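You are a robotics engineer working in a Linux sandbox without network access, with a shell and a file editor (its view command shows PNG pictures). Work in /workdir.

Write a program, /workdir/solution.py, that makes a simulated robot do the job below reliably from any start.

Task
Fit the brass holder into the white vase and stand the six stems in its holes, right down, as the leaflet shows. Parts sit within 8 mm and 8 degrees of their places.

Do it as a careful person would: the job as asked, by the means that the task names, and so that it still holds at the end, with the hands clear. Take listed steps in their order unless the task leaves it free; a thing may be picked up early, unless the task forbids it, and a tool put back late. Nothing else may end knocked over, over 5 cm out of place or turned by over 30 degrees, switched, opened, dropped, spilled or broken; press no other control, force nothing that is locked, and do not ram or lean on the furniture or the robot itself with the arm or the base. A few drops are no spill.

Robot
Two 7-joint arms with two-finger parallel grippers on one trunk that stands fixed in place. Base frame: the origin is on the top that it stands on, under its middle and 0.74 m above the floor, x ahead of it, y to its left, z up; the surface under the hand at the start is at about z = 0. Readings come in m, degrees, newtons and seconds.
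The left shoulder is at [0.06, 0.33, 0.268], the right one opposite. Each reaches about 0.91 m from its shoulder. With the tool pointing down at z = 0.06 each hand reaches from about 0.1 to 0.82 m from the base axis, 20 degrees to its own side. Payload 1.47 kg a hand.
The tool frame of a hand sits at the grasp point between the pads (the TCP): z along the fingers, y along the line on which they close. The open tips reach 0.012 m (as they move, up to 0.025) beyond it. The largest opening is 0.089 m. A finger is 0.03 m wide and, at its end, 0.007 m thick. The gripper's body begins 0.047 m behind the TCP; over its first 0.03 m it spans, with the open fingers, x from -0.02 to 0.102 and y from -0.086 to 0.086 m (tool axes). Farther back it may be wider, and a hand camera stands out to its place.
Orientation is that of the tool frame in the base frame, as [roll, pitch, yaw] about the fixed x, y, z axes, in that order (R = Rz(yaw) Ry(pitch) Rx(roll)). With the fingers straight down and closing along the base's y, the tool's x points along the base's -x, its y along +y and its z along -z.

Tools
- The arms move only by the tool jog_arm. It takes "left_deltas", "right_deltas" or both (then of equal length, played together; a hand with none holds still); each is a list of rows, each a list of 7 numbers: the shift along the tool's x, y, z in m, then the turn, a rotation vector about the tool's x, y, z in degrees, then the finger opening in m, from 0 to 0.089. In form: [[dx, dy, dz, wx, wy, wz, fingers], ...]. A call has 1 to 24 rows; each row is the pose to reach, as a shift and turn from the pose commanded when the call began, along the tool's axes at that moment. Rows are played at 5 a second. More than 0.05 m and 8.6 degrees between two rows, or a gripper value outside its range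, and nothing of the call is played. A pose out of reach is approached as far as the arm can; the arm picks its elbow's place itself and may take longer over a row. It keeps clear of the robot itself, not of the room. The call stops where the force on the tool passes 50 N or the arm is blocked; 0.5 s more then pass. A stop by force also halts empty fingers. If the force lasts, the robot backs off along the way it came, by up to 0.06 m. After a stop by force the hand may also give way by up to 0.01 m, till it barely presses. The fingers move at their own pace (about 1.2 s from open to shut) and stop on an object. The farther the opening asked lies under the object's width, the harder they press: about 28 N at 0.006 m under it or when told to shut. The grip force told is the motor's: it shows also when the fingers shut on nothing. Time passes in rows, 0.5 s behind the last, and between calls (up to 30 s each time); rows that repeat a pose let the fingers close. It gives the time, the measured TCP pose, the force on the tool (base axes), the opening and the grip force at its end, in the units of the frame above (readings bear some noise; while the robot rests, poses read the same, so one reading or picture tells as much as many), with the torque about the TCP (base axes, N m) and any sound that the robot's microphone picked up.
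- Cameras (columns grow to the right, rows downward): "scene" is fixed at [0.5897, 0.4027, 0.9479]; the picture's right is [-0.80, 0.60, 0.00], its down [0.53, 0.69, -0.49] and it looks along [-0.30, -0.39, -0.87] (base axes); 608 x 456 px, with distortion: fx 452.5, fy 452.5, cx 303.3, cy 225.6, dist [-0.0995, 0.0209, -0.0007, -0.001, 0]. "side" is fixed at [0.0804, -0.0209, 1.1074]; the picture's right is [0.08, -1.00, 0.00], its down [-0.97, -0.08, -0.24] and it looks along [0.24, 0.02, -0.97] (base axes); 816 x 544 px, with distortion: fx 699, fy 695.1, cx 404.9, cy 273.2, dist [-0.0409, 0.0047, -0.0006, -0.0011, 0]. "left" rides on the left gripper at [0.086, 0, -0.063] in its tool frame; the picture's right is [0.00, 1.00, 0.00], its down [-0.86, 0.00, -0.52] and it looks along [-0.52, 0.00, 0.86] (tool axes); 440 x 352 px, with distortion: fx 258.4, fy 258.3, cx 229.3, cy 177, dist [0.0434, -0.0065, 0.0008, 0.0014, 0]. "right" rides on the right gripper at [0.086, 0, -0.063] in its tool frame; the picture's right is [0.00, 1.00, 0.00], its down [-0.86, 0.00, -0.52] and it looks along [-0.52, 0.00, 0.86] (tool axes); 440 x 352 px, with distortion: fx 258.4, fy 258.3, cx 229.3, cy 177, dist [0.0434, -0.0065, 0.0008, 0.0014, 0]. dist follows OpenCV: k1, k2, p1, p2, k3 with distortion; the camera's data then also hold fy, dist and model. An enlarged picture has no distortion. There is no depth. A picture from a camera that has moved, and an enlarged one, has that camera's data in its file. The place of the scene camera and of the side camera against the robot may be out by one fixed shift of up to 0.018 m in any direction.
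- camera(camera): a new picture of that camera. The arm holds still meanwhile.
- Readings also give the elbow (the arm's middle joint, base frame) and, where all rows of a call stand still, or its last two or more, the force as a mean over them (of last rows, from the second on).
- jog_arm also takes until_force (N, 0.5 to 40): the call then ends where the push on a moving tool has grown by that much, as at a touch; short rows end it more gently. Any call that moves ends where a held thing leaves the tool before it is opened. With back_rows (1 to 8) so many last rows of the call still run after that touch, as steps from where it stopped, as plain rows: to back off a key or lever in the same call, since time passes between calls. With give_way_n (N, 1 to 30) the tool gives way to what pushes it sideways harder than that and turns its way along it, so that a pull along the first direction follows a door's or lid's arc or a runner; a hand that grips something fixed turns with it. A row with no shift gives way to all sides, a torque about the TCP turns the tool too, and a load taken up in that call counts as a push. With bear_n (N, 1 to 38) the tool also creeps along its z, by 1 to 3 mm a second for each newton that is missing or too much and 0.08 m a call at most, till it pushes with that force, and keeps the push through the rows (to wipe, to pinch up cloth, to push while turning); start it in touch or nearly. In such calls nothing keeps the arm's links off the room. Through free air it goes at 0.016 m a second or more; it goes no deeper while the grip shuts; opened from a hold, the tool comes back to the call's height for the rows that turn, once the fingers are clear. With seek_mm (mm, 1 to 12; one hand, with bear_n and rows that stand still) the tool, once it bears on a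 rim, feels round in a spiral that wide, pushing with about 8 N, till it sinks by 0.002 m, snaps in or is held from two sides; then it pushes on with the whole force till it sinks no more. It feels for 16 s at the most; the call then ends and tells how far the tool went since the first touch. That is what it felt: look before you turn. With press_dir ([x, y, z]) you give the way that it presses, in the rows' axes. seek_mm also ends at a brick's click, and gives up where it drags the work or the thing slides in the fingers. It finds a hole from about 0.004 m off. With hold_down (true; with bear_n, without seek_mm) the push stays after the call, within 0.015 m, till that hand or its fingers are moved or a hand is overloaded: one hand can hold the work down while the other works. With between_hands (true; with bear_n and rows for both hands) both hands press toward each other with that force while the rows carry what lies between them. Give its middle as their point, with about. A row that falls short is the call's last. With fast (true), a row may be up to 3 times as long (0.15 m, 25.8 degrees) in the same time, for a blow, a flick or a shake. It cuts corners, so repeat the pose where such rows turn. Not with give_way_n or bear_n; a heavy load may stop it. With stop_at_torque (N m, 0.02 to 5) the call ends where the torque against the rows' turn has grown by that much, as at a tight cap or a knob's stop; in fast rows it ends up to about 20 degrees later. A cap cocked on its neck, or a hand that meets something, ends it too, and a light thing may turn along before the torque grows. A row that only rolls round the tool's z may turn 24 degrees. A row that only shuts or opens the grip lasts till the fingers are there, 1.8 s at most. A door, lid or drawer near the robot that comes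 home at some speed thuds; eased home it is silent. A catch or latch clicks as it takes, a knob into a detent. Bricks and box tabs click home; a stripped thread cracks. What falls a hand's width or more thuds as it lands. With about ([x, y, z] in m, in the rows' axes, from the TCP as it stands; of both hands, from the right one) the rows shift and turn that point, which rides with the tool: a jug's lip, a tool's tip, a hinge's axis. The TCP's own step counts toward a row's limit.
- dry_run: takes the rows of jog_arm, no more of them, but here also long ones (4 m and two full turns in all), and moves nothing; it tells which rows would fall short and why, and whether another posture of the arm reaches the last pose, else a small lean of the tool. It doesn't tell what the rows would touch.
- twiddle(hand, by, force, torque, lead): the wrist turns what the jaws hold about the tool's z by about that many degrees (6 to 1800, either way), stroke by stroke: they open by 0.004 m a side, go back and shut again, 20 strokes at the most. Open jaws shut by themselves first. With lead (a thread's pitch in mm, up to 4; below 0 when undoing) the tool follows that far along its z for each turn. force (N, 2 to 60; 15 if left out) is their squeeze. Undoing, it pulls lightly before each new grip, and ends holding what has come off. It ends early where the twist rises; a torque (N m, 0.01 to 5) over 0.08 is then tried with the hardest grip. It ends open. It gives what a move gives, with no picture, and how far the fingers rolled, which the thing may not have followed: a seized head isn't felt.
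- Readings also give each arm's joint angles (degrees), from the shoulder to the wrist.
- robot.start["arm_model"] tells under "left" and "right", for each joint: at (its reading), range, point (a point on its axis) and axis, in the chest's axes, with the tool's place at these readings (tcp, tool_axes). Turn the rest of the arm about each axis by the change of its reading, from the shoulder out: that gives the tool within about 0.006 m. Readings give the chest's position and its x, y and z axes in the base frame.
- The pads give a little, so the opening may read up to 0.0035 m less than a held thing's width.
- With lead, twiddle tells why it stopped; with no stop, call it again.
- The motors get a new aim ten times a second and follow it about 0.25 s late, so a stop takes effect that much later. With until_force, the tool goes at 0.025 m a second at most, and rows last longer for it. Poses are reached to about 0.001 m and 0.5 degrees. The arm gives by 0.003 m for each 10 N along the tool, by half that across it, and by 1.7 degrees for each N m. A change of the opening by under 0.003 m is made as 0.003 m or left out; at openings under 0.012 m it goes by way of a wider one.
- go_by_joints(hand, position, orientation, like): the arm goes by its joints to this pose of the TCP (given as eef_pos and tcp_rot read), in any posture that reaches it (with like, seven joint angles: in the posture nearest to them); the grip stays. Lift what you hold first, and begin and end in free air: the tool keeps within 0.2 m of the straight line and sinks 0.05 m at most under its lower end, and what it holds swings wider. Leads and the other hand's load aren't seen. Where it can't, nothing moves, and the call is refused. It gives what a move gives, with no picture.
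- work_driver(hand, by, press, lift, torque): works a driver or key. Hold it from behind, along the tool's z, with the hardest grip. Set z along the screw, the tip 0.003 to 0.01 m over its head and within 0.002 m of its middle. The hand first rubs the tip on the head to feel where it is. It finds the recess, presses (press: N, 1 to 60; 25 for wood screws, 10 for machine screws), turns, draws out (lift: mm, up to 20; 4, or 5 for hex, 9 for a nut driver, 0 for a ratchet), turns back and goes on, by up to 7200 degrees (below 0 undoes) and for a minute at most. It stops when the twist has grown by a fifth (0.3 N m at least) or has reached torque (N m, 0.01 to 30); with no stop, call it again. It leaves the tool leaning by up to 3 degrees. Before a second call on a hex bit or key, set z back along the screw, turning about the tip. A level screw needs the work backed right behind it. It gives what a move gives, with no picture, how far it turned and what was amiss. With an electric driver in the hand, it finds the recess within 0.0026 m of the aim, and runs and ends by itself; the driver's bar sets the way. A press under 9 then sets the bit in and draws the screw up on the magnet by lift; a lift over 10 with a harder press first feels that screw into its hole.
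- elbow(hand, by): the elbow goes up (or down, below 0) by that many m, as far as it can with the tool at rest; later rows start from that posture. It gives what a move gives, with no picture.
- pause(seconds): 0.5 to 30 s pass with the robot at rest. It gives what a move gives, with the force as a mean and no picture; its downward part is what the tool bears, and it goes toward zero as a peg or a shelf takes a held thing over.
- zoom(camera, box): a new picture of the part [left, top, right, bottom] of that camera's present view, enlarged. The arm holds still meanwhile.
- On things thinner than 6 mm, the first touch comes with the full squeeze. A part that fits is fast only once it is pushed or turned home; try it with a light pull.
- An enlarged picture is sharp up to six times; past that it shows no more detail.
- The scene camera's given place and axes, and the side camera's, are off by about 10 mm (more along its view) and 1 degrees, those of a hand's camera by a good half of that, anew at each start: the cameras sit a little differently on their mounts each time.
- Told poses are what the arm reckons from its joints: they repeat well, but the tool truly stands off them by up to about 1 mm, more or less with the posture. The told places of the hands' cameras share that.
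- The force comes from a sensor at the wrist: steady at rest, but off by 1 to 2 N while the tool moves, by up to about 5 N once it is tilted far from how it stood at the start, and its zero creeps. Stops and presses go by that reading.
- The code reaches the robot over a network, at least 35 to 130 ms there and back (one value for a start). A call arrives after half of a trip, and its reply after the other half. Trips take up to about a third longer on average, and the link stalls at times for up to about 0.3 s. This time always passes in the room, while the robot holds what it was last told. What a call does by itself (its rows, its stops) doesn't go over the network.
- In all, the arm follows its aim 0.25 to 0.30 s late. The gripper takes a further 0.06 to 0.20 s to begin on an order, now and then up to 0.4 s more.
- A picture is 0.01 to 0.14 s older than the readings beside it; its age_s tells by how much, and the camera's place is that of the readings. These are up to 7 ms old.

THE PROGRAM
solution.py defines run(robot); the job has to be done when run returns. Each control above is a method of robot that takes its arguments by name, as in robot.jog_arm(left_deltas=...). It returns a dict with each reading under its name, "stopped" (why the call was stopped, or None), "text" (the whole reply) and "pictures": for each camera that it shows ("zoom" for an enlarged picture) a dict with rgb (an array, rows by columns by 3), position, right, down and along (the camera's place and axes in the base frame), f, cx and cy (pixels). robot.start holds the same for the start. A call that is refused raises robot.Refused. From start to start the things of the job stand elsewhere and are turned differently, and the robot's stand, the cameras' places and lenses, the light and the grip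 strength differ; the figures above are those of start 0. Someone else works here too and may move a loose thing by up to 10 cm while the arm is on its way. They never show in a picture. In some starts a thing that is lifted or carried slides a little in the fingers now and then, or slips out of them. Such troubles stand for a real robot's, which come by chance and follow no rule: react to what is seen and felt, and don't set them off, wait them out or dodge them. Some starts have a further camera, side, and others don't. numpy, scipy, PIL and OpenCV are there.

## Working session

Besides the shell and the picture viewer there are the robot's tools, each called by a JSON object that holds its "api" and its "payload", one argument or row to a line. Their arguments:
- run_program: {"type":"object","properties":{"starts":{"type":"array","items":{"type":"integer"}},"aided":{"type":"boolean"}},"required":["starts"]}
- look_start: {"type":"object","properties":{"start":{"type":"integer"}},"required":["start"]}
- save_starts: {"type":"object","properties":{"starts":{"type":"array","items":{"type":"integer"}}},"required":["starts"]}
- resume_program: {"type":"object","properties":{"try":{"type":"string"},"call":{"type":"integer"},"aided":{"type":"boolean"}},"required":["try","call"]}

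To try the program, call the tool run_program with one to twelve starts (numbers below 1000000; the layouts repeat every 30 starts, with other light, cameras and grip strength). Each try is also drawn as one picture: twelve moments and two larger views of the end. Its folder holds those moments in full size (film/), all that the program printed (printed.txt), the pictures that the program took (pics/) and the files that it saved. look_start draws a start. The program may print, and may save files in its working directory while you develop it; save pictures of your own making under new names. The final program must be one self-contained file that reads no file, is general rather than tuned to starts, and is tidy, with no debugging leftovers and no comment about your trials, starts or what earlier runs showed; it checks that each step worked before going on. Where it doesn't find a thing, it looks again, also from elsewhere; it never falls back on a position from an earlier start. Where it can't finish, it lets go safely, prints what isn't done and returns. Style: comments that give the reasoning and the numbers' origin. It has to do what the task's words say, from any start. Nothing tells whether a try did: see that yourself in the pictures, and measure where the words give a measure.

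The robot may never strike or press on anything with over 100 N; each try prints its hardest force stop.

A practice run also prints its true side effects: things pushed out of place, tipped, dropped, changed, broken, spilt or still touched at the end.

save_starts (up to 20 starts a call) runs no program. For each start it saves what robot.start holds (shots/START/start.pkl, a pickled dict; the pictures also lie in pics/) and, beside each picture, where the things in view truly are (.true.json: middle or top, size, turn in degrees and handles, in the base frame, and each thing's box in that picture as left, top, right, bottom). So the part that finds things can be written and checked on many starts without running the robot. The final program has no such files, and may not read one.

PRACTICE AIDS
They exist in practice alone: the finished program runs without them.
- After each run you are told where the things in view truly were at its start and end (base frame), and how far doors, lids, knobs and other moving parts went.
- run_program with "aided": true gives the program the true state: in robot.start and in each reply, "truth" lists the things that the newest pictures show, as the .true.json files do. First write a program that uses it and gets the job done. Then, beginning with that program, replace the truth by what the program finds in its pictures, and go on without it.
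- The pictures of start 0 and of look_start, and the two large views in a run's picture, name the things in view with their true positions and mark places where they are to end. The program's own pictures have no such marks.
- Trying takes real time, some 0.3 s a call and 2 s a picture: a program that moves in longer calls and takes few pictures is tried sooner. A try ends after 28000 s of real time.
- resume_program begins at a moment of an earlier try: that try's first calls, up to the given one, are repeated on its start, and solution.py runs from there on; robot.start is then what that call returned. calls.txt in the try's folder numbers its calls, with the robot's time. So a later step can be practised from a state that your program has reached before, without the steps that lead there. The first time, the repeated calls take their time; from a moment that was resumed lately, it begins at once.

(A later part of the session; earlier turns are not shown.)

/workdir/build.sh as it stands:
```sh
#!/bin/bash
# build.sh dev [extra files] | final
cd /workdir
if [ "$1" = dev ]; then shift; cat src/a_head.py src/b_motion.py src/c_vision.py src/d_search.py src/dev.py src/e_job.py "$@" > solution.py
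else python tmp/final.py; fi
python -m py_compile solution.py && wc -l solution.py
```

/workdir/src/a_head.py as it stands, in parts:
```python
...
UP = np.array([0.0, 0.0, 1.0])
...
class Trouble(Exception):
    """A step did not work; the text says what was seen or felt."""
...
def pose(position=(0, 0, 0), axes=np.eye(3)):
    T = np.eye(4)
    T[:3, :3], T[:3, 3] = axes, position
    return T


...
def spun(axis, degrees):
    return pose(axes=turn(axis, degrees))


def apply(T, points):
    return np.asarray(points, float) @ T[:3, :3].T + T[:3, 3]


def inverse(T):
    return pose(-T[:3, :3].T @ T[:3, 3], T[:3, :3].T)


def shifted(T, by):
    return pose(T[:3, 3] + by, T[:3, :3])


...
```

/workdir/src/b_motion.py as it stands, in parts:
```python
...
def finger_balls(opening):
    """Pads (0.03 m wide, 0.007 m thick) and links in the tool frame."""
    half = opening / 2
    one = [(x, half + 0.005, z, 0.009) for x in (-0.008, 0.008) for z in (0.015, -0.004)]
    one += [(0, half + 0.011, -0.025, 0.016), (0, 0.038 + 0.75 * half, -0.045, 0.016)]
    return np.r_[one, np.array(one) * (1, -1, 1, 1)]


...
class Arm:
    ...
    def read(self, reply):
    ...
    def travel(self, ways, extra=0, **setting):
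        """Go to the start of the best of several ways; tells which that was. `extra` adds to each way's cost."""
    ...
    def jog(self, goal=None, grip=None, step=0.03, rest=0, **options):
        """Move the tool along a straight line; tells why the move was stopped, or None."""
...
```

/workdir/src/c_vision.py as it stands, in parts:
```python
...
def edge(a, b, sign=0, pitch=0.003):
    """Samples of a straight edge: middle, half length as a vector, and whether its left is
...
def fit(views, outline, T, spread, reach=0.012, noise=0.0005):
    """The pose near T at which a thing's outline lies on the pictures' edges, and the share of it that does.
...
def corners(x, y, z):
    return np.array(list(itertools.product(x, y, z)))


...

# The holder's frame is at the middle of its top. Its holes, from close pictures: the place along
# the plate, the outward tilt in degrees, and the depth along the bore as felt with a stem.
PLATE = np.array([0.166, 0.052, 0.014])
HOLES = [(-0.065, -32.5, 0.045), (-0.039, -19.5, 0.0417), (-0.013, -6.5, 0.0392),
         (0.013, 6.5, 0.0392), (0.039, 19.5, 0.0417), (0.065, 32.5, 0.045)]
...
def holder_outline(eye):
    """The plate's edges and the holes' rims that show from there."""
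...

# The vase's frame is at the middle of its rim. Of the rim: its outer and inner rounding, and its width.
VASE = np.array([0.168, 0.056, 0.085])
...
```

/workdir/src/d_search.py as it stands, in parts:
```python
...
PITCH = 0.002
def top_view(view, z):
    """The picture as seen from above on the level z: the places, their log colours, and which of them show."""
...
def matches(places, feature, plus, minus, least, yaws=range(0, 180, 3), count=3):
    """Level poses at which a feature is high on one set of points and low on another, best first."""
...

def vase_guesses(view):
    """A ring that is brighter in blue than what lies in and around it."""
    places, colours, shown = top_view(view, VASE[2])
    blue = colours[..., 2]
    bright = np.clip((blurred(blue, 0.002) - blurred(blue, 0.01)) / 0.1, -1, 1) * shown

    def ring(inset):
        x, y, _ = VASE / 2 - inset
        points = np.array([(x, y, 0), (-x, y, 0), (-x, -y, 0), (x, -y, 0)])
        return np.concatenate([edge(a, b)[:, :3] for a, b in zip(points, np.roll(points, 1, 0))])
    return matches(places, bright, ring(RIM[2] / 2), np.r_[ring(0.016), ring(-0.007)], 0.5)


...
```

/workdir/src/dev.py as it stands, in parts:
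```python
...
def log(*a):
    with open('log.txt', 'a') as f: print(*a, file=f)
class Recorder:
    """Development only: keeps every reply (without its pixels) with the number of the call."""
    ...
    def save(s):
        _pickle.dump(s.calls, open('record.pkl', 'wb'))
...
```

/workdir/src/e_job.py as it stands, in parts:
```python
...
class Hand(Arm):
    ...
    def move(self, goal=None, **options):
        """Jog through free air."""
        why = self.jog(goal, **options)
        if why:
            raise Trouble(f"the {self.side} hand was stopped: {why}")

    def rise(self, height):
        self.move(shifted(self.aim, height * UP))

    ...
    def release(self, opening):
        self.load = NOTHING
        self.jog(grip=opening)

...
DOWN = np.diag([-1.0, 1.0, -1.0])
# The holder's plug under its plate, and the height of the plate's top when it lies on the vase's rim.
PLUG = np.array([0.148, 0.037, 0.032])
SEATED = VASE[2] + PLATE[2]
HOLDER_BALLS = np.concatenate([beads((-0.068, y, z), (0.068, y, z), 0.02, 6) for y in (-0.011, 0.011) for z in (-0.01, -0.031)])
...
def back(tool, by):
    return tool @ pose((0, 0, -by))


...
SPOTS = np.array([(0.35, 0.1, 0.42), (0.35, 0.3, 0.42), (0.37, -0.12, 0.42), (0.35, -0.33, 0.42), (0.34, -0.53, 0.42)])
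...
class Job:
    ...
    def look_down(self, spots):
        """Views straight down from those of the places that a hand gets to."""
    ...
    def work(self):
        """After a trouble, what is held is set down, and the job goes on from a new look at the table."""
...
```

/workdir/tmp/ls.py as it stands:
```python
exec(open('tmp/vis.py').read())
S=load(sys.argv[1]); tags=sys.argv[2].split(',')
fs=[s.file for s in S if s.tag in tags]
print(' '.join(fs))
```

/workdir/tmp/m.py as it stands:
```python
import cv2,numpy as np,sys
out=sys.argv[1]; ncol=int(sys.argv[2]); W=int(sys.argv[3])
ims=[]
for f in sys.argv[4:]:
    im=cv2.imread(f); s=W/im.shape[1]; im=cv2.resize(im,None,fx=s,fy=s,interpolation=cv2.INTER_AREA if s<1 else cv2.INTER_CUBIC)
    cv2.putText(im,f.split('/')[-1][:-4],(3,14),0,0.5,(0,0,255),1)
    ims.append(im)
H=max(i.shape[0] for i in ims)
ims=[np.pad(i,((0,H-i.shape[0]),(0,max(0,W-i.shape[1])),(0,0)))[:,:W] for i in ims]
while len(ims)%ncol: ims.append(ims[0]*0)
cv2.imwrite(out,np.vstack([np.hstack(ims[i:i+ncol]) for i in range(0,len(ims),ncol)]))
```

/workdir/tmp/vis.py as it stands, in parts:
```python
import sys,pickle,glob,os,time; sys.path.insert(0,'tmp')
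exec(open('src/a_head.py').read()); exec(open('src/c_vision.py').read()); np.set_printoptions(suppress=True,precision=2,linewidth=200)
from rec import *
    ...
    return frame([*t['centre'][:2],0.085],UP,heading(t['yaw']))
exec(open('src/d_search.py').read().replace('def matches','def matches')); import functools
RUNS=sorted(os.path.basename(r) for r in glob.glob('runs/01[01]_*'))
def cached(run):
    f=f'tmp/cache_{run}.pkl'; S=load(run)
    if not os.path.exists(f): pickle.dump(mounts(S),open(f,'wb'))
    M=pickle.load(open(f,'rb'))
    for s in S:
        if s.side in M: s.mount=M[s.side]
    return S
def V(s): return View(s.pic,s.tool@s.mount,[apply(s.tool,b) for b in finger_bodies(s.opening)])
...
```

{"api": "run_program", "payload": {
  "starts": [144,145,146,147,148,149,150,151,152,153,154,155]
}}

```text
start 144: the program ran to its end; ended at 264 s after 198 calls; force stops 0; side effects: none; picture: runs/021_start144/film.png
truly, at the start (base frame, m): white vase middle [0.432, -0.155, 0.043], turned -178.0 degrees; brass stem holder middle [0.384, -0.534, 0.032], turned 171.0 degrees; yellow drumstick flower middle [0.337, 0.295, 0.036], turned -96.0 degrees; long eucalyptus sprig middle [0.361, 0.227, 0.036], turned -96.0 degrees; short eucalyptus sprig middle [0.32, 0.151, 0.036], turned -96.0 degrees; yellow drumstick flower middle [0.314, 0.086, 0.036], turned -96.0 degrees; long eucalyptus sprig middle [0.34, -0.379, 0.036], turned -93.0 degrees; short eucalyptus sprig middle [0.303, -0.462, 0.036], turned -93.0 degrees; vase parts board middle [0.358, 0.192, 0.02], turned -96.0 degrees; vase leaflet middle [0.646, -0.145, 0.133], turned -91.0 degrees; vase fittings board middle [0.335, -0.478, 0.02], turned -93.0 degrees
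truly, at the end (base frame, m): white vase middle [0.431, -0.156, 0.043], turned -178.0 degrees; brass stem holder middle [0.432, -0.156, 0.076], turned -177.0 degrees; yellow drumstick flower middle [0.493, -0.152, 0.156], turned -169.0 degrees; long eucalyptus sprig middle [0.46, -0.159, 0.193], turned 147.0 degrees; short eucalyptus sprig middle [0.528, -0.151, 0.147], turned -152.0 degrees; yellow drumstick flower middle [0.371, -0.161, 0.156], turned -166.0 degrees; long eucalyptus sprig middle [0.404, -0.152, 0.193], turned -166.0 degrees; short eucalyptus sprig middle [0.336, -0.161, 0.147], turned 167.0 degrees; vase fittings board middle [0.335, -0.479, 0.02], turned -93.0 degrees
The holder is in the vase and the six stems stand in it.

start 145: the program ran to its end; ended at 260 s after 196 calls; force stops 0; side effects: none; picture: runs/021_start145/film.png
truly, at the start (base frame, m): white vase middle [0.306, -0.096, 0.043], turned -55.0 degrees; brass stem holder middle [0.279, -0.482, 0.032], turned -176.0 degrees; yellow drumstick flower middle [0.255, 0.387, 0.036], turned -81.0 degrees; long eucalyptus sprig middle [0.297, 0.328, 0.036], turned -81.0 degrees; short eucalyptus sprig middle [0.278, 0.244, 0.036], turned -81.0 degrees; yellow drumstick flower middle [0.289, 0.18, 0.036], turned -81.0 degrees; long eucalyptus sprig middle [0.287, -0.247, 0.036], turned -87.0 degrees; short eucalyptus sprig middle [0.259, -0.334, 0.036], turned -87.0 degrees; vase leaflet middle [0.597, -0.028, 0.133], turned -90.0 degrees; vase parts board middle [0.303, 0.294, 0.02], turned -81.0 degrees; vase fittings board middle [0.293, -0.347, 0.02], turned -87.0 degrees
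truly, at the end (base frame, m): white vase middle [0.305, -0.096, 0.043], turned -55.0 degrees; brass stem holder middle [0.305, -0.095, 0.076], turned -55.0 degrees; yellow drumstick flower middle [0.34, -0.145, 0.156], turned 124.0 degrees; long eucalyptus sprig middle [0.287, -0.074, 0.193], turned 124.0 degrees; short eucalyptus sprig middle [0.25, -0.016, 0.147], turned 129.0 degrees; yellow drumstick flower middle [0.27, -0.045, 0.156], turned 108.0 degrees; long eucalyptus sprig middle [0.322, -0.117, 0.193], turned 140.0 degrees; short eucalyptus sprig middle [0.36, -0.173, 0.147], turned -20.0 degrees; vase fittings board middle [0.293, -0.347, 0.02], turned -87.0 degrees
The holder is in the vase and the six stems stand in it.

start 146: the program ran to its end; ended at 269 s after 189 calls; force stops 0; side effects: none; picture: runs/021_start146/film.png
truly, at the start (base frame, m): white vase middle [0.331, -0.153, 0.043], turned -71.0 degrees; brass stem holder middle [0.374, -0.532, 0.032], turned -32.0 degrees; yellow drumstick flower middle [0.263, 0.308, 0.036], turned -76.0 degrees; long eucalyptus sprig middle [0.311, 0.253, 0.036], turned -76.0 degrees; short eucalyptus sprig middle [0.299, 0.167, 0.036], turned -76.0 degrees; yellow drumstick flower middle [0.316, 0.105, 0.036], turned -76.0 degrees; long eucalyptus sprig middle [0.362, -0.307, 0.036], turned -96.0 degrees; short eucalyptus sprig middle [0.321, -0.388, 0.036], turned -96.0 degrees; vase parts board middle [0.32, 0.219, 0.02], turned -76.0 degrees; vase fittings board middle [0.353, -0.406, 0.02], turned -96.0 degrees; vase leaflet middle [0.643, -0.077, 0.133], turned -88.0 degrees
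truly, at the end (base frame, m): white vase middle [0.333, -0.154, 0.043], turned -71.0 degrees; brass stem holder middle [0.334, -0.155, 0.076], turned 109.0 degrees; yellow drumstick flower middle [0.314, -0.097, 0.156], turned 110.0 degrees; long eucalyptus sprig middle [0.326, -0.128, 0.193], turned 122.0 degrees; short eucalyptus sprig middle [0.303, -0.064, 0.147], turned 116.0 degrees; yellow drumstick flower middle [0.352, -0.213, 0.156], turned 118.0 degrees; long eucalyptus sprig middle [0.344, -0.18, 0.193], turned 112.0 degrees; short eucalyptus sprig middle [0.365, -0.246, 0.147], turned 114.0 degrees; vase fittings board middle [0.353, -0.406, 0.02], turned -96.0 degrees
The holder is in the vase and the six stems stand in it.

start 147: the program ran to its end; ended at 828 s after 352 calls; force stops 0; side effects: none; picture: runs/021_start147/film.png
truly, at the start (base frame, m): white vase middle [0.424, -0.095, 0.043], turned -30.0 degrees; brass stem holder middle [0.386, -0.479, 0.031], turned -63.0 degrees; yellow drumstick flower middle [0.327, 0.364, 0.036], turned -99.0 degrees; long eucalyptus sprig middle [0.348, 0.295, 0.036], turned -99.0 degrees; short eucalyptus sprig middle [0.303, 0.221, 0.036], turned -99.0 degrees; yellow drumstick flower middle [0.293, 0.157, 0.036], turned -99.0 degrees; long eucalyptus sprig middle [0.38, -0.237, 0.036], turned -90.0 degrees; short eucalyptus sprig middle [0.348, -0.322, 0.036], turned -90.0 degrees; vase parts board middle [0.343, 0.26, 0.02], turned -99.0 degrees; vase leaflet middle [0.643, -0.06, 0.133], turned -90.0 degrees; vase fittings board middle [0.381, -0.337, 0.02], turned -90.0 degrees
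truly, at the end (base frame, m): white vase middle [0.424, -0.095, 0.043], turned -30.0 degrees; brass stem holder middle [0.359, -0.485, 0.031], turned -70.0 degrees; yellow drumstick flower middle [0.327, 0.364, 0.036], turned -99.0 degrees; long eucalyptus sprig middle [0.348, 0.295, 0.036], turned -99.0 degrees; short eucalyptus sprig middle [0.303, 0.221, 0.036], turned -99.0 degrees; yellow drumstick flower middle [0.293, 0.157, 0.036], turned -99.0 degrees; long eucalyptus sprig middle [0.38, -0.237, 0.036], turned -90.0 degrees; short eucalyptus sprig middle [0.348, -0.322, 0.036], turned -90.0 degrees; vase fittings board middle [0.381, -0.337, 0.02], turned -90.0 degrees
Trouble: what the right hand held has slipped out.
Trouble: the holder or the vase was not found.
Trouble: the holder or the vase was not found.
Trouble: the holder or the vase was not found.
Trouble: the holder or the vase was not found.
Trouble: the holder or the vase was not found.
Trouble: the holder or the vase was not found.
Trouble: the holder or the vase was not found.
Not done: the holder is not in the vase; hole 3 has no long stem; hole 4 has no long stem; hole 2 has no flower stem; hole 5 has no flower stem; hole 1 has no short stem; hole 6 has no short stem.

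start 148: the program ran to its end; ended at 266 s after 194 calls; force stops 0; side effects: none; picture: runs/021_start148/film.png
truly, at the start (base frame, m): white vase middle [0.326, -0.107, 0.043], turned 156.0 degrees; brass stem holder middle [0.306, -0.469, 0.032], turned -43.0 degrees; yellow drumstick flower middle [0.258, 0.328, 0.036], turned -73.0 degrees; long eucalyptus sprig middle [0.308, 0.275, 0.036], turned -73.0 degrees; short eucalyptus sprig middle [0.301, 0.189, 0.036], turned -73.0 degrees; yellow drumstick flower middle [0.321, 0.127, 0.036], turned -73.0 degrees; long eucalyptus sprig middle [0.321, -0.26, 0.036], turned -80.0 degrees; short eucalyptus sprig middle [0.304, -0.349, 0.036], turned -80.0 degrees; vase leaflet middle [0.63, -0.035, 0.133], turned -91.0 degrees; vase fittings board middle [0.339, -0.358, 0.02], turned -80.0 degrees; vase parts board middle [0.319, 0.242, 0.02], turned -73.0 degrees
truly, at the end (base frame, m): white vase middle [0.325, -0.107, 0.043], turned 156.0 degrees; brass stem holder middle [0.326, -0.108, 0.076], turned -24.0 degrees; yellow drumstick flower middle [0.27, -0.082, 0.156], turned 157.0 degrees; long eucalyptus sprig middle [0.3, -0.096, 0.193], turned -179.0 degrees; short eucalyptus sprig middle [0.413, -0.147, 0.147], turned 174.0 degrees; yellow drumstick flower middle [0.381, -0.132, 0.156], turned 133.0 degrees; long eucalyptus sprig middle [0.351, -0.118, 0.193], turned 161.0 degrees; short eucalyptus sprig middle [0.238, -0.068, 0.147], turned 141.0 degrees; vase fittings board middle [0.339, -0.359, 0.02], turned -80.0 degrees
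The holder is in the vase and the six stems stand in it.

start 149: the program ran to its end; ended at 787 s after 337 calls; force stops 0; side effects: none; picture: runs/021_start149/film.png
truly, at the start (base frame, m): white vase middle [0.426, -0.17, 0.043], turned -148.0 degrees; brass stem holder middle [0.387, -0.472, 0.032], turned 168.0 degrees; yellow drumstick flower middle [0.242, 0.29, 0.036], turned -69.0 degrees; long eucalyptus sprig middle [0.296, 0.241, 0.036], turned -69.0 degrees; short eucalyptus sprig middle [0.295, 0.154, 0.036], turned -69.0 degrees; yellow drumstick flower middle [0.318, 0.094, 0.036], turned -69.0 degrees; long eucalyptus sprig middle [0.315, -0.303, 0.036], turned -91.0 degrees; short eucalyptus sprig middle [0.281, -0.387, 0.036], turned -91.0 degrees; vase leaflet middle [0.631, -0.164, 0.133], turned -90.0 degrees; vase parts board middle [0.309, 0.208, 0.02], turned -69.0 degrees; vase fittings board middle [0.314, -0.403, 0.02], turned -91.0 degrees
truly, at the end (base frame, m): white vase middle [0.426, -0.17, 0.043], turned -148.0 degrees; brass stem holder middle [0.379, -0.511, 0.032], turned 168.0 degrees; yellow drumstick flower middle [0.242, 0.29, 0.036], turned -69.0 degrees; long eucalyptus sprig middle [0.296, 0.241, 0.036], turned -69.0 degrees; short eucalyptus sprig middle [0.295, 0.154, 0.036], turned -69.0 degrees; yellow drumstick flower middle [0.318, 0.094, 0.036], turned -69.0 degrees; long eucalyptus sprig middle [0.315, -0.303, 0.036], turned -91.0 degrees; short eucalyptus sprig middle [0.281, -0.387, 0.036], turned -91.0 degrees; vase fittings board middle [0.314, -0.403, 0.02], turned -91.0 degrees
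Trouble: what the right hand held has slipped out.
Trouble: the holder or the vase was not found.
Trouble: the holder or the vase was not found.
Trouble: the holder or the vase was not found.
Trouble: the holder or the vase was not found.
Trouble: the holder or the vase was not found.
Trouble: the holder or the vase was not found.
Trouble: the holder or the vase was not found.
Not done: the holder is not in the vase; hole 3 has no long stem; hole 4 has no long stem; hole 2 has no flower stem; hole 5 has no flower stem; hole 1 has no short stem; hole 6 has no short stem.

start 150: the program ran to its end; ended at 344 s after 264 calls; force stops 0; side effects: none; picture: runs/021_start150/film.png
truly, at the start (base frame, m): white vase middle [0.432, -0.086, 0.043], turned 66.0 degrees; brass stem holder middle [0.311, -0.479, 0.032], turned 71.0 degrees; yellow drumstick flower middle [0.274, 0.37, 0.036], turned -84.0 degrees; long eucalyptus sprig middle [0.313, 0.309, 0.036], turned -84.0 degrees; short eucalyptus sprig middle [0.289, 0.226, 0.036], turned -84.0 degrees; yellow drumstick flower middle [0.297, 0.161, 0.036], turned -84.0 degrees; long eucalyptus sprig middle [0.354, -0.263, 0.036], turned -90.0 degrees; short eucalyptus sprig middle [0.322, -0.349, 0.036], turned -90.0 degrees; vase leaflet middle [0.636, 0.03, 0.133], turned -85.0 degrees; vase parts board middle [0.317, 0.274, 0.02], turned -84.0 degrees; vase fittings board middle [0.355, -0.363, 0.02], turned -90.0 degrees
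truly, at the end (base frame, m): white vase middle [0.431, -0.08, 0.043], turned 66.0 degrees; brass stem holder middle [0.431, -0.08, 0.076], turned 66.0 degrees; yellow drumstick flower middle [0.456, -0.024, 0.156], turned -126.0 degrees; long eucalyptus sprig middle [0.416, -0.103, 0.193], turned -105.0 degrees; short eucalyptus sprig middle [0.469, 0.008, 0.147], turned -121.0 degrees; yellow drumstick flower middle [0.41, -0.137, 0.156], turned -127.0 degrees; long eucalyptus sprig middle [0.441, -0.054, 0.193], turned -94.0 degrees; short eucalyptus sprig middle [0.392, -0.167, 0.147], turned 74.0 degrees; vase fittings board middle [0.355, -0.363, 0.02], turned -90.0 degrees
Trouble: the holder does not go into the vase.
The holder is in the vase and the six stems stand in it.

start 151: the program ran to its end; ended at 281 s after 212 calls; force stops 0; side effects: none; picture: runs/021_start151/film.png
truly, at the start (base frame, m): white vase middle [0.436, -0.191, 0.043], turned -1.0 degrees; brass stem holder middle [0.333, -0.547, 0.032], turned 30.0 degrees; yellow drumstick flower middle [0.283, 0.337, 0.036], turned -77.0 degrees; long eucalyptus sprig middle [0.329, 0.28, 0.036], turned -77.0 degrees; short eucalyptus sprig middle [0.315, 0.195, 0.036], turned -77.0 degrees; yellow drumstick flower middle [0.33, 0.132, 0.036], turned -77.0 degrees; long eucalyptus sprig middle [0.358, -0.319, 0.036], turned -97.0 degrees; short eucalyptus sprig middle [0.315, -0.399, 0.036], turned -97.0 degrees; vase parts board middle [0.337, 0.246, 0.02], turned -77.0 degrees; vase leaflet middle [0.644, -0.128, 0.133], turned -90.0 degrees; vase fittings board middle [0.346, -0.418, 0.02], turned -97.0 degrees
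truly, at the end (base frame, m): white vase middle [0.438, -0.19, 0.043], turned -1.0 degrees; brass stem holder middle [0.438, -0.189, 0.076], turned -1.0 degrees; yellow drumstick flower middle [0.499, -0.19, 0.156], turned -179.0 degrees; long eucalyptus sprig middle [0.465, -0.19, 0.193], turned 161.0 degrees; short eucalyptus sprig middle [0.342, -0.189, 0.147], turned -166.0 degrees; yellow drumstick flower middle [0.377, -0.189, 0.156], turned -131.0 degrees; long eucalyptus sprig middle [0.41, -0.186, 0.193], turned -178.0 degrees; short eucalyptus sprig middle [0.534, -0.19, 0.147], turned 3.0 degrees; vase fittings board middle [0.346, -0.418, 0.02], turned -97.0 degrees
The holder is in the vase and the six stems stand in it.

start 152: the program ran to its end; ended at 301 s after 206 calls; force stops 0; side effects: none; picture: runs/021_start152/film.png
truly, at the start (base frame, m): white vase middle [0.425, -0.174, 0.043], turned 172.0 degrees; brass stem holder middle [0.305, -0.555, 0.031], turned 130.0 degrees; yellow drumstick flower middle [0.288, 0.278, 0.036], turned -80.0 degrees; long eucalyptus sprig middle [0.331, 0.22, 0.036], turned -80.0 degrees; short eucalyptus sprig middle [0.313, 0.135, 0.036], turned -80.0 degrees; yellow drumstick flower middle [0.325, 0.071, 0.036], turned -80.0 degrees; long eucalyptus sprig middle [0.347, -0.314, 0.036], turned -91.0 degrees; short eucalyptus sprig middle [0.313, -0.398, 0.036], turned -91.0 degrees; vase parts board middle [0.337, 0.185, 0.02], turned -80.0 degrees; vase leaflet middle [0.645, -0.139, 0.133], turned -90.0 degrees; vase fittings board middle [0.345, -0.414, 0.02], turned -91.0 degrees
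truly, at the end (base frame, m): white vase middle [0.424, -0.174, 0.043], turned 172.0 degrees; brass stem holder middle [0.424, -0.173, 0.076], turned 172.0 degrees; yellow drumstick flower middle [0.484, -0.181, 0.156], turned 175.0 degrees; long eucalyptus sprig middle [0.451, -0.177, 0.193], turned 171.0 degrees; short eucalyptus sprig middle [0.519, -0.185, 0.147], turned -178.0 degrees; yellow drumstick flower middle [0.363, -0.164, 0.156], turned 175.0 degrees; long eucalyptus sprig middle [0.396, -0.171, 0.193], turned 157.0 degrees; short eucalyptus sprig middle [0.329, -0.16, 0.147], turned 174.0 degrees; vase fittings board middle [0.345, -0.414, 0.02], turned -91.0 degrees
The holder is in the vase and the six stems stand in it.

start 153: the program ran to its end; ended at 257 s after 193 calls; force stops 0; side effects: none; picture: runs/021_start153/film.png
truly, at the start (base frame, m): white vase middle [0.375, -0.073, 0.043], turned -41.0 degrees; brass stem holder middle [0.346, -0.469, 0.032], turned 151.0 degrees; yellow drumstick flower middle [0.281, 0.344, 0.036], turned -85.0 degrees; long eucalyptus sprig middle [0.319, 0.282, 0.036], turned -85.0 degrees; short eucalyptus sprig middle [0.293, 0.199, 0.036], turned -85.0 degrees; yellow drumstick flower middle [0.299, 0.134, 0.036], turned -85.0 degrees; long eucalyptus sprig middle [0.345, -0.292, 0.036], turned -100.0 degrees; short eucalyptus sprig middle [0.298, -0.37, 0.036], turned -100.0 degrees; vase parts board middle [0.322, 0.247, 0.02], turned -85.0 degrees; vase leaflet middle [0.634, -0.105, 0.133], turned -94.0 degrees; vase fittings board middle [0.328, -0.391, 0.02], turned -100.0 degrees
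truly, at the end (base frame, m): white vase middle [0.375, -0.073, 0.043], turned -41.0 degrees; brass stem holder middle [0.376, -0.073, 0.076], turned 139.0 degrees; yellow drumstick flower middle [0.329, -0.033, 0.156], turned 128.0 degrees; long eucalyptus sprig middle [0.354, -0.055, 0.193], turned 131.0 degrees; short eucalyptus sprig middle [0.303, -0.01, 0.147], turned 124.0 degrees; yellow drumstick flower middle [0.423, -0.111, 0.156], turned 135.0 degrees; long eucalyptus sprig middle [0.399, -0.088, 0.193], turned -1.0 degrees; short eucalyptus sprig middle [0.449, -0.134, 0.147], turned -34.0 degrees; vase fittings board middle [0.328, -0.391, 0.02], turned -100.0 degrees
The holder is in the vase and the six stems stand in it.

start 154: the program ran to its end; ended at 247 s after 190 calls; force stops 0; side effects: none; picture: runs/021_start154/film.png
truly, at the start (base frame, m): white vase middle [0.349, -0.07, 0.043], turned 128.0 degrees; brass stem holder middle [0.322, -0.521, 0.032], turned 13.0 degrees; yellow drumstick flower middle [0.296, 0.328, 0.036], turned -87.0 degrees; long eucalyptus sprig middle [0.331, 0.265, 0.036], turned -87.0 degrees; short eucalyptus sprig middle [0.303, 0.184, 0.036], turned -87.0 degrees; yellow drumstick flower middle [0.307, 0.119, 0.036], turned -87.0 degrees; long eucalyptus sprig middle [0.319, -0.336, 0.036], turned -77.0 degrees; short eucalyptus sprig middle [0.307, -0.427, 0.036], turned -77.0 degrees; vase parts board middle [0.333, 0.23, 0.02], turned -87.0 degrees; vase leaflet middle [0.631, -0.061, 0.133], turned -90.0 degrees
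truly, at the end (base frame, m): white vase middle [0.347, -0.07, 0.043], turned 128.0 degrees; brass stem holder middle [0.346, -0.07, 0.076], turned 128.0 degrees; yellow drumstick flower middle [0.308, -0.022, 0.156], turned 126.0 degrees; long eucalyptus sprig middle [0.329, -0.048, 0.193], turned 127.0 degrees; short eucalyptus sprig middle [0.288, 0.007, 0.147], turned 120.0 degrees; yellow drumstick flower middle [0.383, -0.118, 0.156], turned 129.0 degrees; long eucalyptus sprig middle [0.365, -0.089, 0.193], turned -9.0 degrees; short eucalyptus sprig middle [0.405, -0.145, 0.147], turned -34.0 degrees; vase fittings board middle [0.343, -0.434, 0.02], turned -77.0 degrees
The holder is in the vase and the six stems stand in it.

start 155: the program ran to its end; ended at 271 s after 201 calls; force stops 0; side effects: none; picture: runs/021_start155/film.png
truly, at the start (base frame, m): white vase middle [0.326, -0.085, 0.043], turned 165.0 degrees; brass stem holder middle [0.317, -0.489, 0.032], turned -22.0 degrees; yellow drumstick flower middle [0.288, 0.353, 0.036], turned -88.0 degrees; long eucalyptus sprig middle [0.322, 0.289, 0.036], turned -88.0 degrees; short eucalyptus sprig middle [0.292, 0.208, 0.036], turned -88.0 degrees; yellow drumstick flower middle [0.294, 0.143, 0.036], turned -88.0 degrees; long eucalyptus sprig middle [0.34, -0.28, 0.036], turned -87.0 degrees; short eucalyptus sprig middle [0.312, -0.366, 0.036], turned -87.0 degrees; vase leaflet middle [0.596, 0.008, 0.133], turned -90.0 degrees; vase parts board middle [0.323, 0.254, 0.02], turned -88.0 degrees
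truly, at the end (base frame, m): white vase middle [0.325, -0.086, 0.043], turned 165.0 degrees; brass stem holder middle [0.325, -0.085, 0.076], turned -14.0 degrees; yellow drumstick flower middle [0.265, -0.07, 0.156], turned 166.0 degrees; long eucalyptus sprig middle [0.351, -0.095, 0.193], turned 147.0 degrees; short eucalyptus sprig middle [0.418, -0.109, 0.147], turned 149.0 degrees; yellow drumstick flower middle [0.384, -0.1, 0.156], turned 131.0 degrees; long eucalyptus sprig middle [0.298, -0.078, 0.193], turned 168.0 degrees; short eucalyptus sprig middle [0.232, -0.061, 0.147], turned 147.0 degrees; vase fittings board middle [0.346, -0.379, 0.02], turned -87.0 degrees
The holder is in the vase and the six stems stand in it.
```

```bash
cd /workdir && export OMP_NUM_THREADS=1 OPENBLAS_NUM_THREADS=1; for s in 147 149; do grep -B5 -m1 "TROUBLE" runs/021_start$s/log.txt | cut -c1-170; done; python tmp/m.py tmp/a.png 3 520 $(python tmp/ls.py 021_start147 survey | tr ' ' '\n' | sed -n '8,10p') $(python tmp/ls.py 021_start149 survey | tr ' ' '\n' | sed -n '8,10p'); cat runs/021_start147/calls.txt | sed -n 24,32p | cut -c1-200
```

```text
LAST 0.98 [-0.5  0.3 -0.3 -0.9  0.4  0. ]
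right jog t 38.2 [ 0.3861 -0.4813  0.0562] err [-0.  -0.   0.1] f [0.0, -0.5, 0.3] m [0.06, -0.01, 0.01] op 0.0518 None
right jog t 39.9 [ 0.3858 -0.4815  0.1561] err [-0.3 -0.2 -0. ] f [0.2, -0.6, -1.1] m [0.08, 0.01, 0.02] op 0.0518 None
HELD 0.99 [-0.1  0.8 -0.3 -0.5  0.1 -0.1]
right travel choice 3 cost 0.85 of 84
TROUBLE what the right hand held has slipped out
HFIT 0.8717948717948718 [-3.4  0.9 -0.6  2.8  1.1 -0.1]
right jog t 36.1 [ 0.387  -0.4722  0.0978] err [-0.1  0.4 -0.2] f [-0.7, -0.4, -0.2] m [0.07, -0.1, 0.0] op 0.062 None
right jog t 38.4 [ 0.3872 -0.4725  0.0579] err [-0.2 -0.1 -0.1] f [-0.1, -0.7, -0.6] m [0.11, -0.01, 0.0] op 0.062 None
LAST 0.99 [-1.3  0.4  0.6 -0.1 -0.1 -0.1]
right jog t 40.6 [ 0.3871 -0.4726  0.0584] err [-0.3 -0.2  0.4] f [0.1, -0.7, 0.1] m [0.09, 0.05, 0.0] op 0.0521 None
TROUBLE what the right hand held has slipped out
24 34.2 s jog_arm
25 36.5 s jog_arm
26 36.7 s camera
27 38.2 s jog_arm
28 39.9 s jog_arm
29 40.0 s camera
30 41.6 s go_by_joints
31 43.0 s go_by_joints
32 45.9 s go_by_joints
```

View /workdir/tmp/a.png

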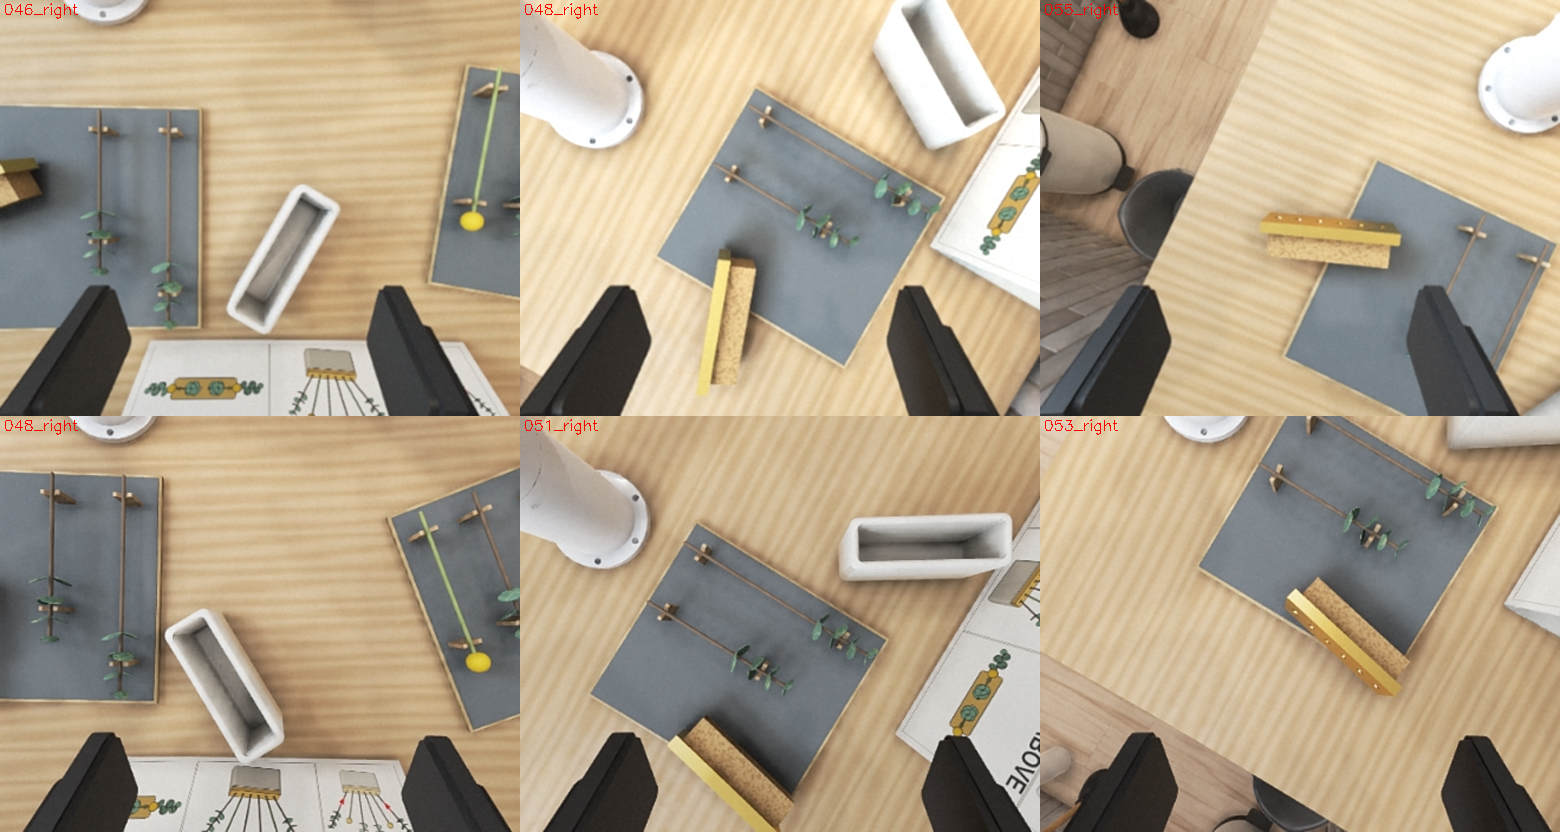

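```bash
cd /workdir && export OMP_NUM_THREADS=1 OPENBLAS_NUM_THREADS=1; python - <<'E'
def edit(p, pairs):
    s=open(p).read()
    for old,new in pairs:
        assert s.count(old)==1,(p,old,s.count(old))
        s=s.replace(old,new)
    open(p,'w').write(s)
edit('src/e_job.py',[('''# The holder's plug under its plate, and the height of the plate's top when it lies on the vase's rim.
PLUG = np.array([0.148, 0.037, 0.032])
''','''# The height of the plate's top when it lies on the vase's rim.
''')])
edit('src/c_vision.py',[('''# The holder's frame is at the middle of its top. Its holes, from close pictures: the place along
# the plate, the outward tilt in degrees, and the depth along the bore as felt with a stem.
PLATE = np.array([0.166, 0.052, 0.014])
''','''# The holder is a plate on a plug; its frame is at the middle of its top. Its holes, from close pictures:
# the place along the plate, the outward tilt in degrees, and the depth along the bore as felt with a stem.
PLATE = np.array([0.166, 0.052, 0.014])
PLUG = np.array([0.148, 0.037, 0.032])
'''),
('''# The vase's frame is at''','''def tipped_outline(eye):
    """The holder on its side, y axis up: the plate less the edge that the plug hides, and the plug's upper face."""
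    plate = holder_outline(eye)
    x, y, top, bottom = PLUG[0] / 2, PLUG[1] / 2, -PLATE[2] - 0.005, -PLATE[2] - PLUG[2]
    plug = [(x, y, top), (x, y, bottom), (-x, y, bottom), (-x, y, top)]
    return np.concatenate([plate[(plate[:, 1] > -y) | (plate[:, 2] > -PLATE[2] / 2)]]
                          + [edge(a, b) for a, b in zip(plug, plug[1:])])


# The vase's frame is at''')])
edit('src/d_search.py',[('''def vase_guesses(view):''','''def tipped_guesses(view):
    """A yellow bar: the side of the plate, 0.057 m up. Lying on plate and plug, the holder's top faces 13 degrees upward."""
    places, colours, shown = top_view(view, 0.057)
    yellow = (colours[..., :2].min(-1) - colours[..., 2]) * shown
    along = np.arange(-0.078, 0.079, PITCH)
    bar, beside = corners(along, (-0.004, 0, 0.004), (0,)), corners(along, (0.011, 0.015), (0,))
    for T, score in matches(places, yellow, bar, np.r_[beside, corners((-0.089, 0.089), along[35:44], (0,)).repeat(4, 0)],
                            0.1, range(0, 360, 3), 4):
        yield T @ spun((1, 0, 0), 90 - 13) @ pose((0, -PLATE[1] / 2, PLATE[2] / 2)), score


def vase_guesses(view):''')])
E
cat > tmp/t35.py <<'E'
exec(open('tmp/vis.py').read())
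for run in sys.argv[2:]:
    S=cached(run); sv=[s for s in S if s.tag=='survey'][5:5+int(sys.argv[1])]
    for s in sv:
        v=V(s); o=[]; t=time.time()
        for T,sc in tipped_guesses(v):
            U,sup=fit([v],tipped_outline,T,[0.004,0.006,0.006,0.12,0.04,0.06])
            c=apply(U,(0,0,-0.023))*1000
            o.append(f"{sc:.2f} {sup:.2f}"+(f" {c.round()} el {np.degrees(np.arcsin(U[2,2])):.0f} yaw {np.degrees(np.arctan2(U[1,0],U[0,0])):.0f}" if sup>0.6 else ''))
        if o: print(s.file[-13:-4],v.eye[:2].round(2),f"{time.time()-t:.1f}s",' | '.join(o))
E
python tmp/t35.py 15 021_start147 021_start149
```

```text
/039_left [0.36 0.1 ] 0.7s 0.35 0.55 | 0.32 0.46 | 0.29 0.23 | 0.28 0.12
/041_left [0.36 0.3 ] 0.7s 0.30 0.23 | 0.27 0.31 | 0.26 0.30 | 0.26 0.31
046_right [ 0.37 -0.11] 0.7s 0.28 0.49 | 0.26 0.36 | 0.26 0.57 | 0.25 0.58
048_right [ 0.36 -0.32] 0.8s 0.34 0.69 [ 330. -487.   39.] el -3 yaw 111 | 0.26 0.47 | 0.26 0.69 [453. -70.  16.] el 5 yaw 149 | 0.25 0.24
055_right [ 0.33 -0.52] 0.7s 0.43 0.73 [ 337. -493.   28.] el 9 yaw 110 | 0.26 0.40 | 0.26 0.61 [ 251. -325.   30.] el 12 yaw -89 | 0.21 0.37
/059_left [0.44 0.18] 0.6s 0.30 0.29 | 0.28 0.43 | 0.26 0.21 | 0.26 0.42
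/061_left [0.44 0.39] 0.8s 0.29 0.20 | 0.29 0.48 | 0.29 0.31 | 0.28 0.24
069_right [ 0.45 -0.02] 0.8s 0.28 0.39 | 0.27 0.48 | 0.27 0.56 | 0.27 0.45
071_right [ 0.43 -0.23] 0.7s 0.26 0.58 | 0.26 0.57 | 0.25 0.49 | 0.25 0.82 [ 344. -215.   18.] el 6 yaw 180
074_right [ 0.43 -0.43] 0.8s 0.36 0.71 [ 331. -493.   35.] el -3 yaw 110 | 0.27 0.50 | 0.26 0.27 | 0.26 0.39
/079_left [0.29 0.  ] 0.7s 0.25 0.43 | 0.25 0.38 | 0.24 0.38 | 0.23 0.50
/081_left [0.3  0.21] 0.7s 0.28 0.29 | 0.28 0.49 | 0.27 0.47 | 0.27 0.34
085_right [ 0.31 -0.2 ] 0.8s 0.28 0.42 | 0.27 0.79 [ 431. -216.   36.] el -1 yaw 180 | 0.25 0.83 [ 408. -216.   31.] el -0 yaw 180 | 0.25 0.60
087_right [ 0.29 -0.41] 0.7s 0.40 0.67 [ 334. -491.   32.] el 4 yaw 110 | 0.31 0.52 | 0.26 0.48 | 0.25 0.38
093_right [ 0.27 -0.62] 0.6s 0.56 0.60 | 0.22 0.43 | 0.20 0.32 | 0.19 0.88 [ 162. -323.   27.] el 14 yaw -86
/040_left [0.36 0.1 ] 0.6s 0.27 0.37 | 0.26 0.44 | 0.26 0.18 | 0.26 0.65 [601. 127.  29.] el 17 yaw -89
/042_left [0.36 0.3 ] 0.7s 0.33 0.31 | 0.29 0.45 | 0.27 0.32 | 0.26 0.46
048_right [ 0.36 -0.12] 0.6s 0.28 0.71 [338.  89.  16.] el 8 yaw -158 | 0.26 0.44 | 0.26 0.42 | 0.25 0.36
051_right [ 0.35 -0.32] 0.8s 0.33 0.48 | 0.31 0.44 | 0.25 0.28 | 0.24 0.52
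053_right [ 0.34 -0.52] 0.7s 0.41 0.70 [ 373. -530.   30.] el 10 yaw 167 | 0.29 0.57 | 0.26 0.39 | 0.24 0.52
/057_left [0.44 0.19] 0.6s 0.29 0.36 | 0.27 0.57 | 0.26 0.46 | 0.26 0.57
/059_left [0.44 0.39] 0.8s 0.29 0.28 | 0.28 0.52 | 0.27 0.22 | 0.27 0.22
064_right [ 0.44 -0.02] 0.7s 0.30 0.47 | 0.27 0.46 | 0.26 0.36 | 0.26 0.16
067_right [ 0.42 -0.24] 0.8s 0.37 0.60 | 0.33 0.60 | 0.27 0.42 | 0.27 0.41
069_right [ 0.42 -0.43] 0.8s 0.28 0.43 | 0.28 0.36 | 0.23 0.51 | 0.23 0.31
/074_left [0.3  0.01] 0.7s 0.31 0.31 | 0.29 0.60 | 0.28 0.42 | 0.28 0.49
/077_left [0.3  0.21] 0.8s 0.28 0.44 | 0.26 0.38 | 0.26 0.30 | 0.25 0.14
080_right [ 0.3 -0.2] 0.8s 0.27 0.45 | 0.26 0.55 | 0.26 0.28 | 0.24 0.42
082_right [ 0.29 -0.41] 0.7s 0.39 0.59 | 0.27 0.55 | 0.24 0.54 | 0.23 0.49
086_right [ 0.27 -0.63] 0.7s 0.62 0.53 | 0.39 0.89 [ 377. -515.   31.] el 14 yaw -13 | 0.32 0.30 | 0.29 0.54
```

```bash
cd /workdir && cat > src/hook_side.py <<'E'


# practice only: lay the holder on its side, to try the recovery
_take_holder = Job.take_holder
_state = dict(done=False)
def take_holder(self):
    hand = _take_holder(self)
    if _state["done"]: return hand
    _state["done"] = True
    rng = np.random.default_rng(int(abs(self.robot.start["left_eef_pos"][0]) * 1e4))
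    for _ in range(20):
        G = shifted(hand.origin, (rng.uniform(-0.03, 0.03), rng.uniform(-0.05, 0.0), 0.0)) @ spun(UP, rng.uniform(-30, 30)) @ spun((1, 0, 0), rng.choice((-48, 48)))
        G[2, 3] = 0.065
        g = G @ inverse(hand.held)
        try:
            hand.travel([[shifted(g, 0.08 * UP), g]], close=(), tips=finger_balls(0.05)); break
        except Trouble as e:
            if not len(hand.load): raise
    hand.jog(shifted(g, -0.02 * UP), step=0.01, until_force=3)
    hand.release(0.08); hand.move(back(hand.aim, 0.06)); hand.rise(0.05)
    log("TROUBLE hook side")
    if COLLECT:
        for shift in ((0, 0, 0), (0.08, 0.09, 0.02), (-0.06, -0.09, 0.04)):
            list(self.look_down((SPOTS + shift)[2:]))
        list(self.look_down([(*G[:2, 3], 0.3), (*G[:2, 3] + 0.04, 0.3)]))
        raise SystemExit
    raise Trouble("laid on its side")
Job.take_holder = take_holder
COLLECT = True
_run = run
def run(robot):
    r = Recorder(robot)
    try: Job(r).work()
    except SystemExit: pass
    r.save()
E
./build.sh dev src/hook_side.py
```

```text
1513 solution.py
```

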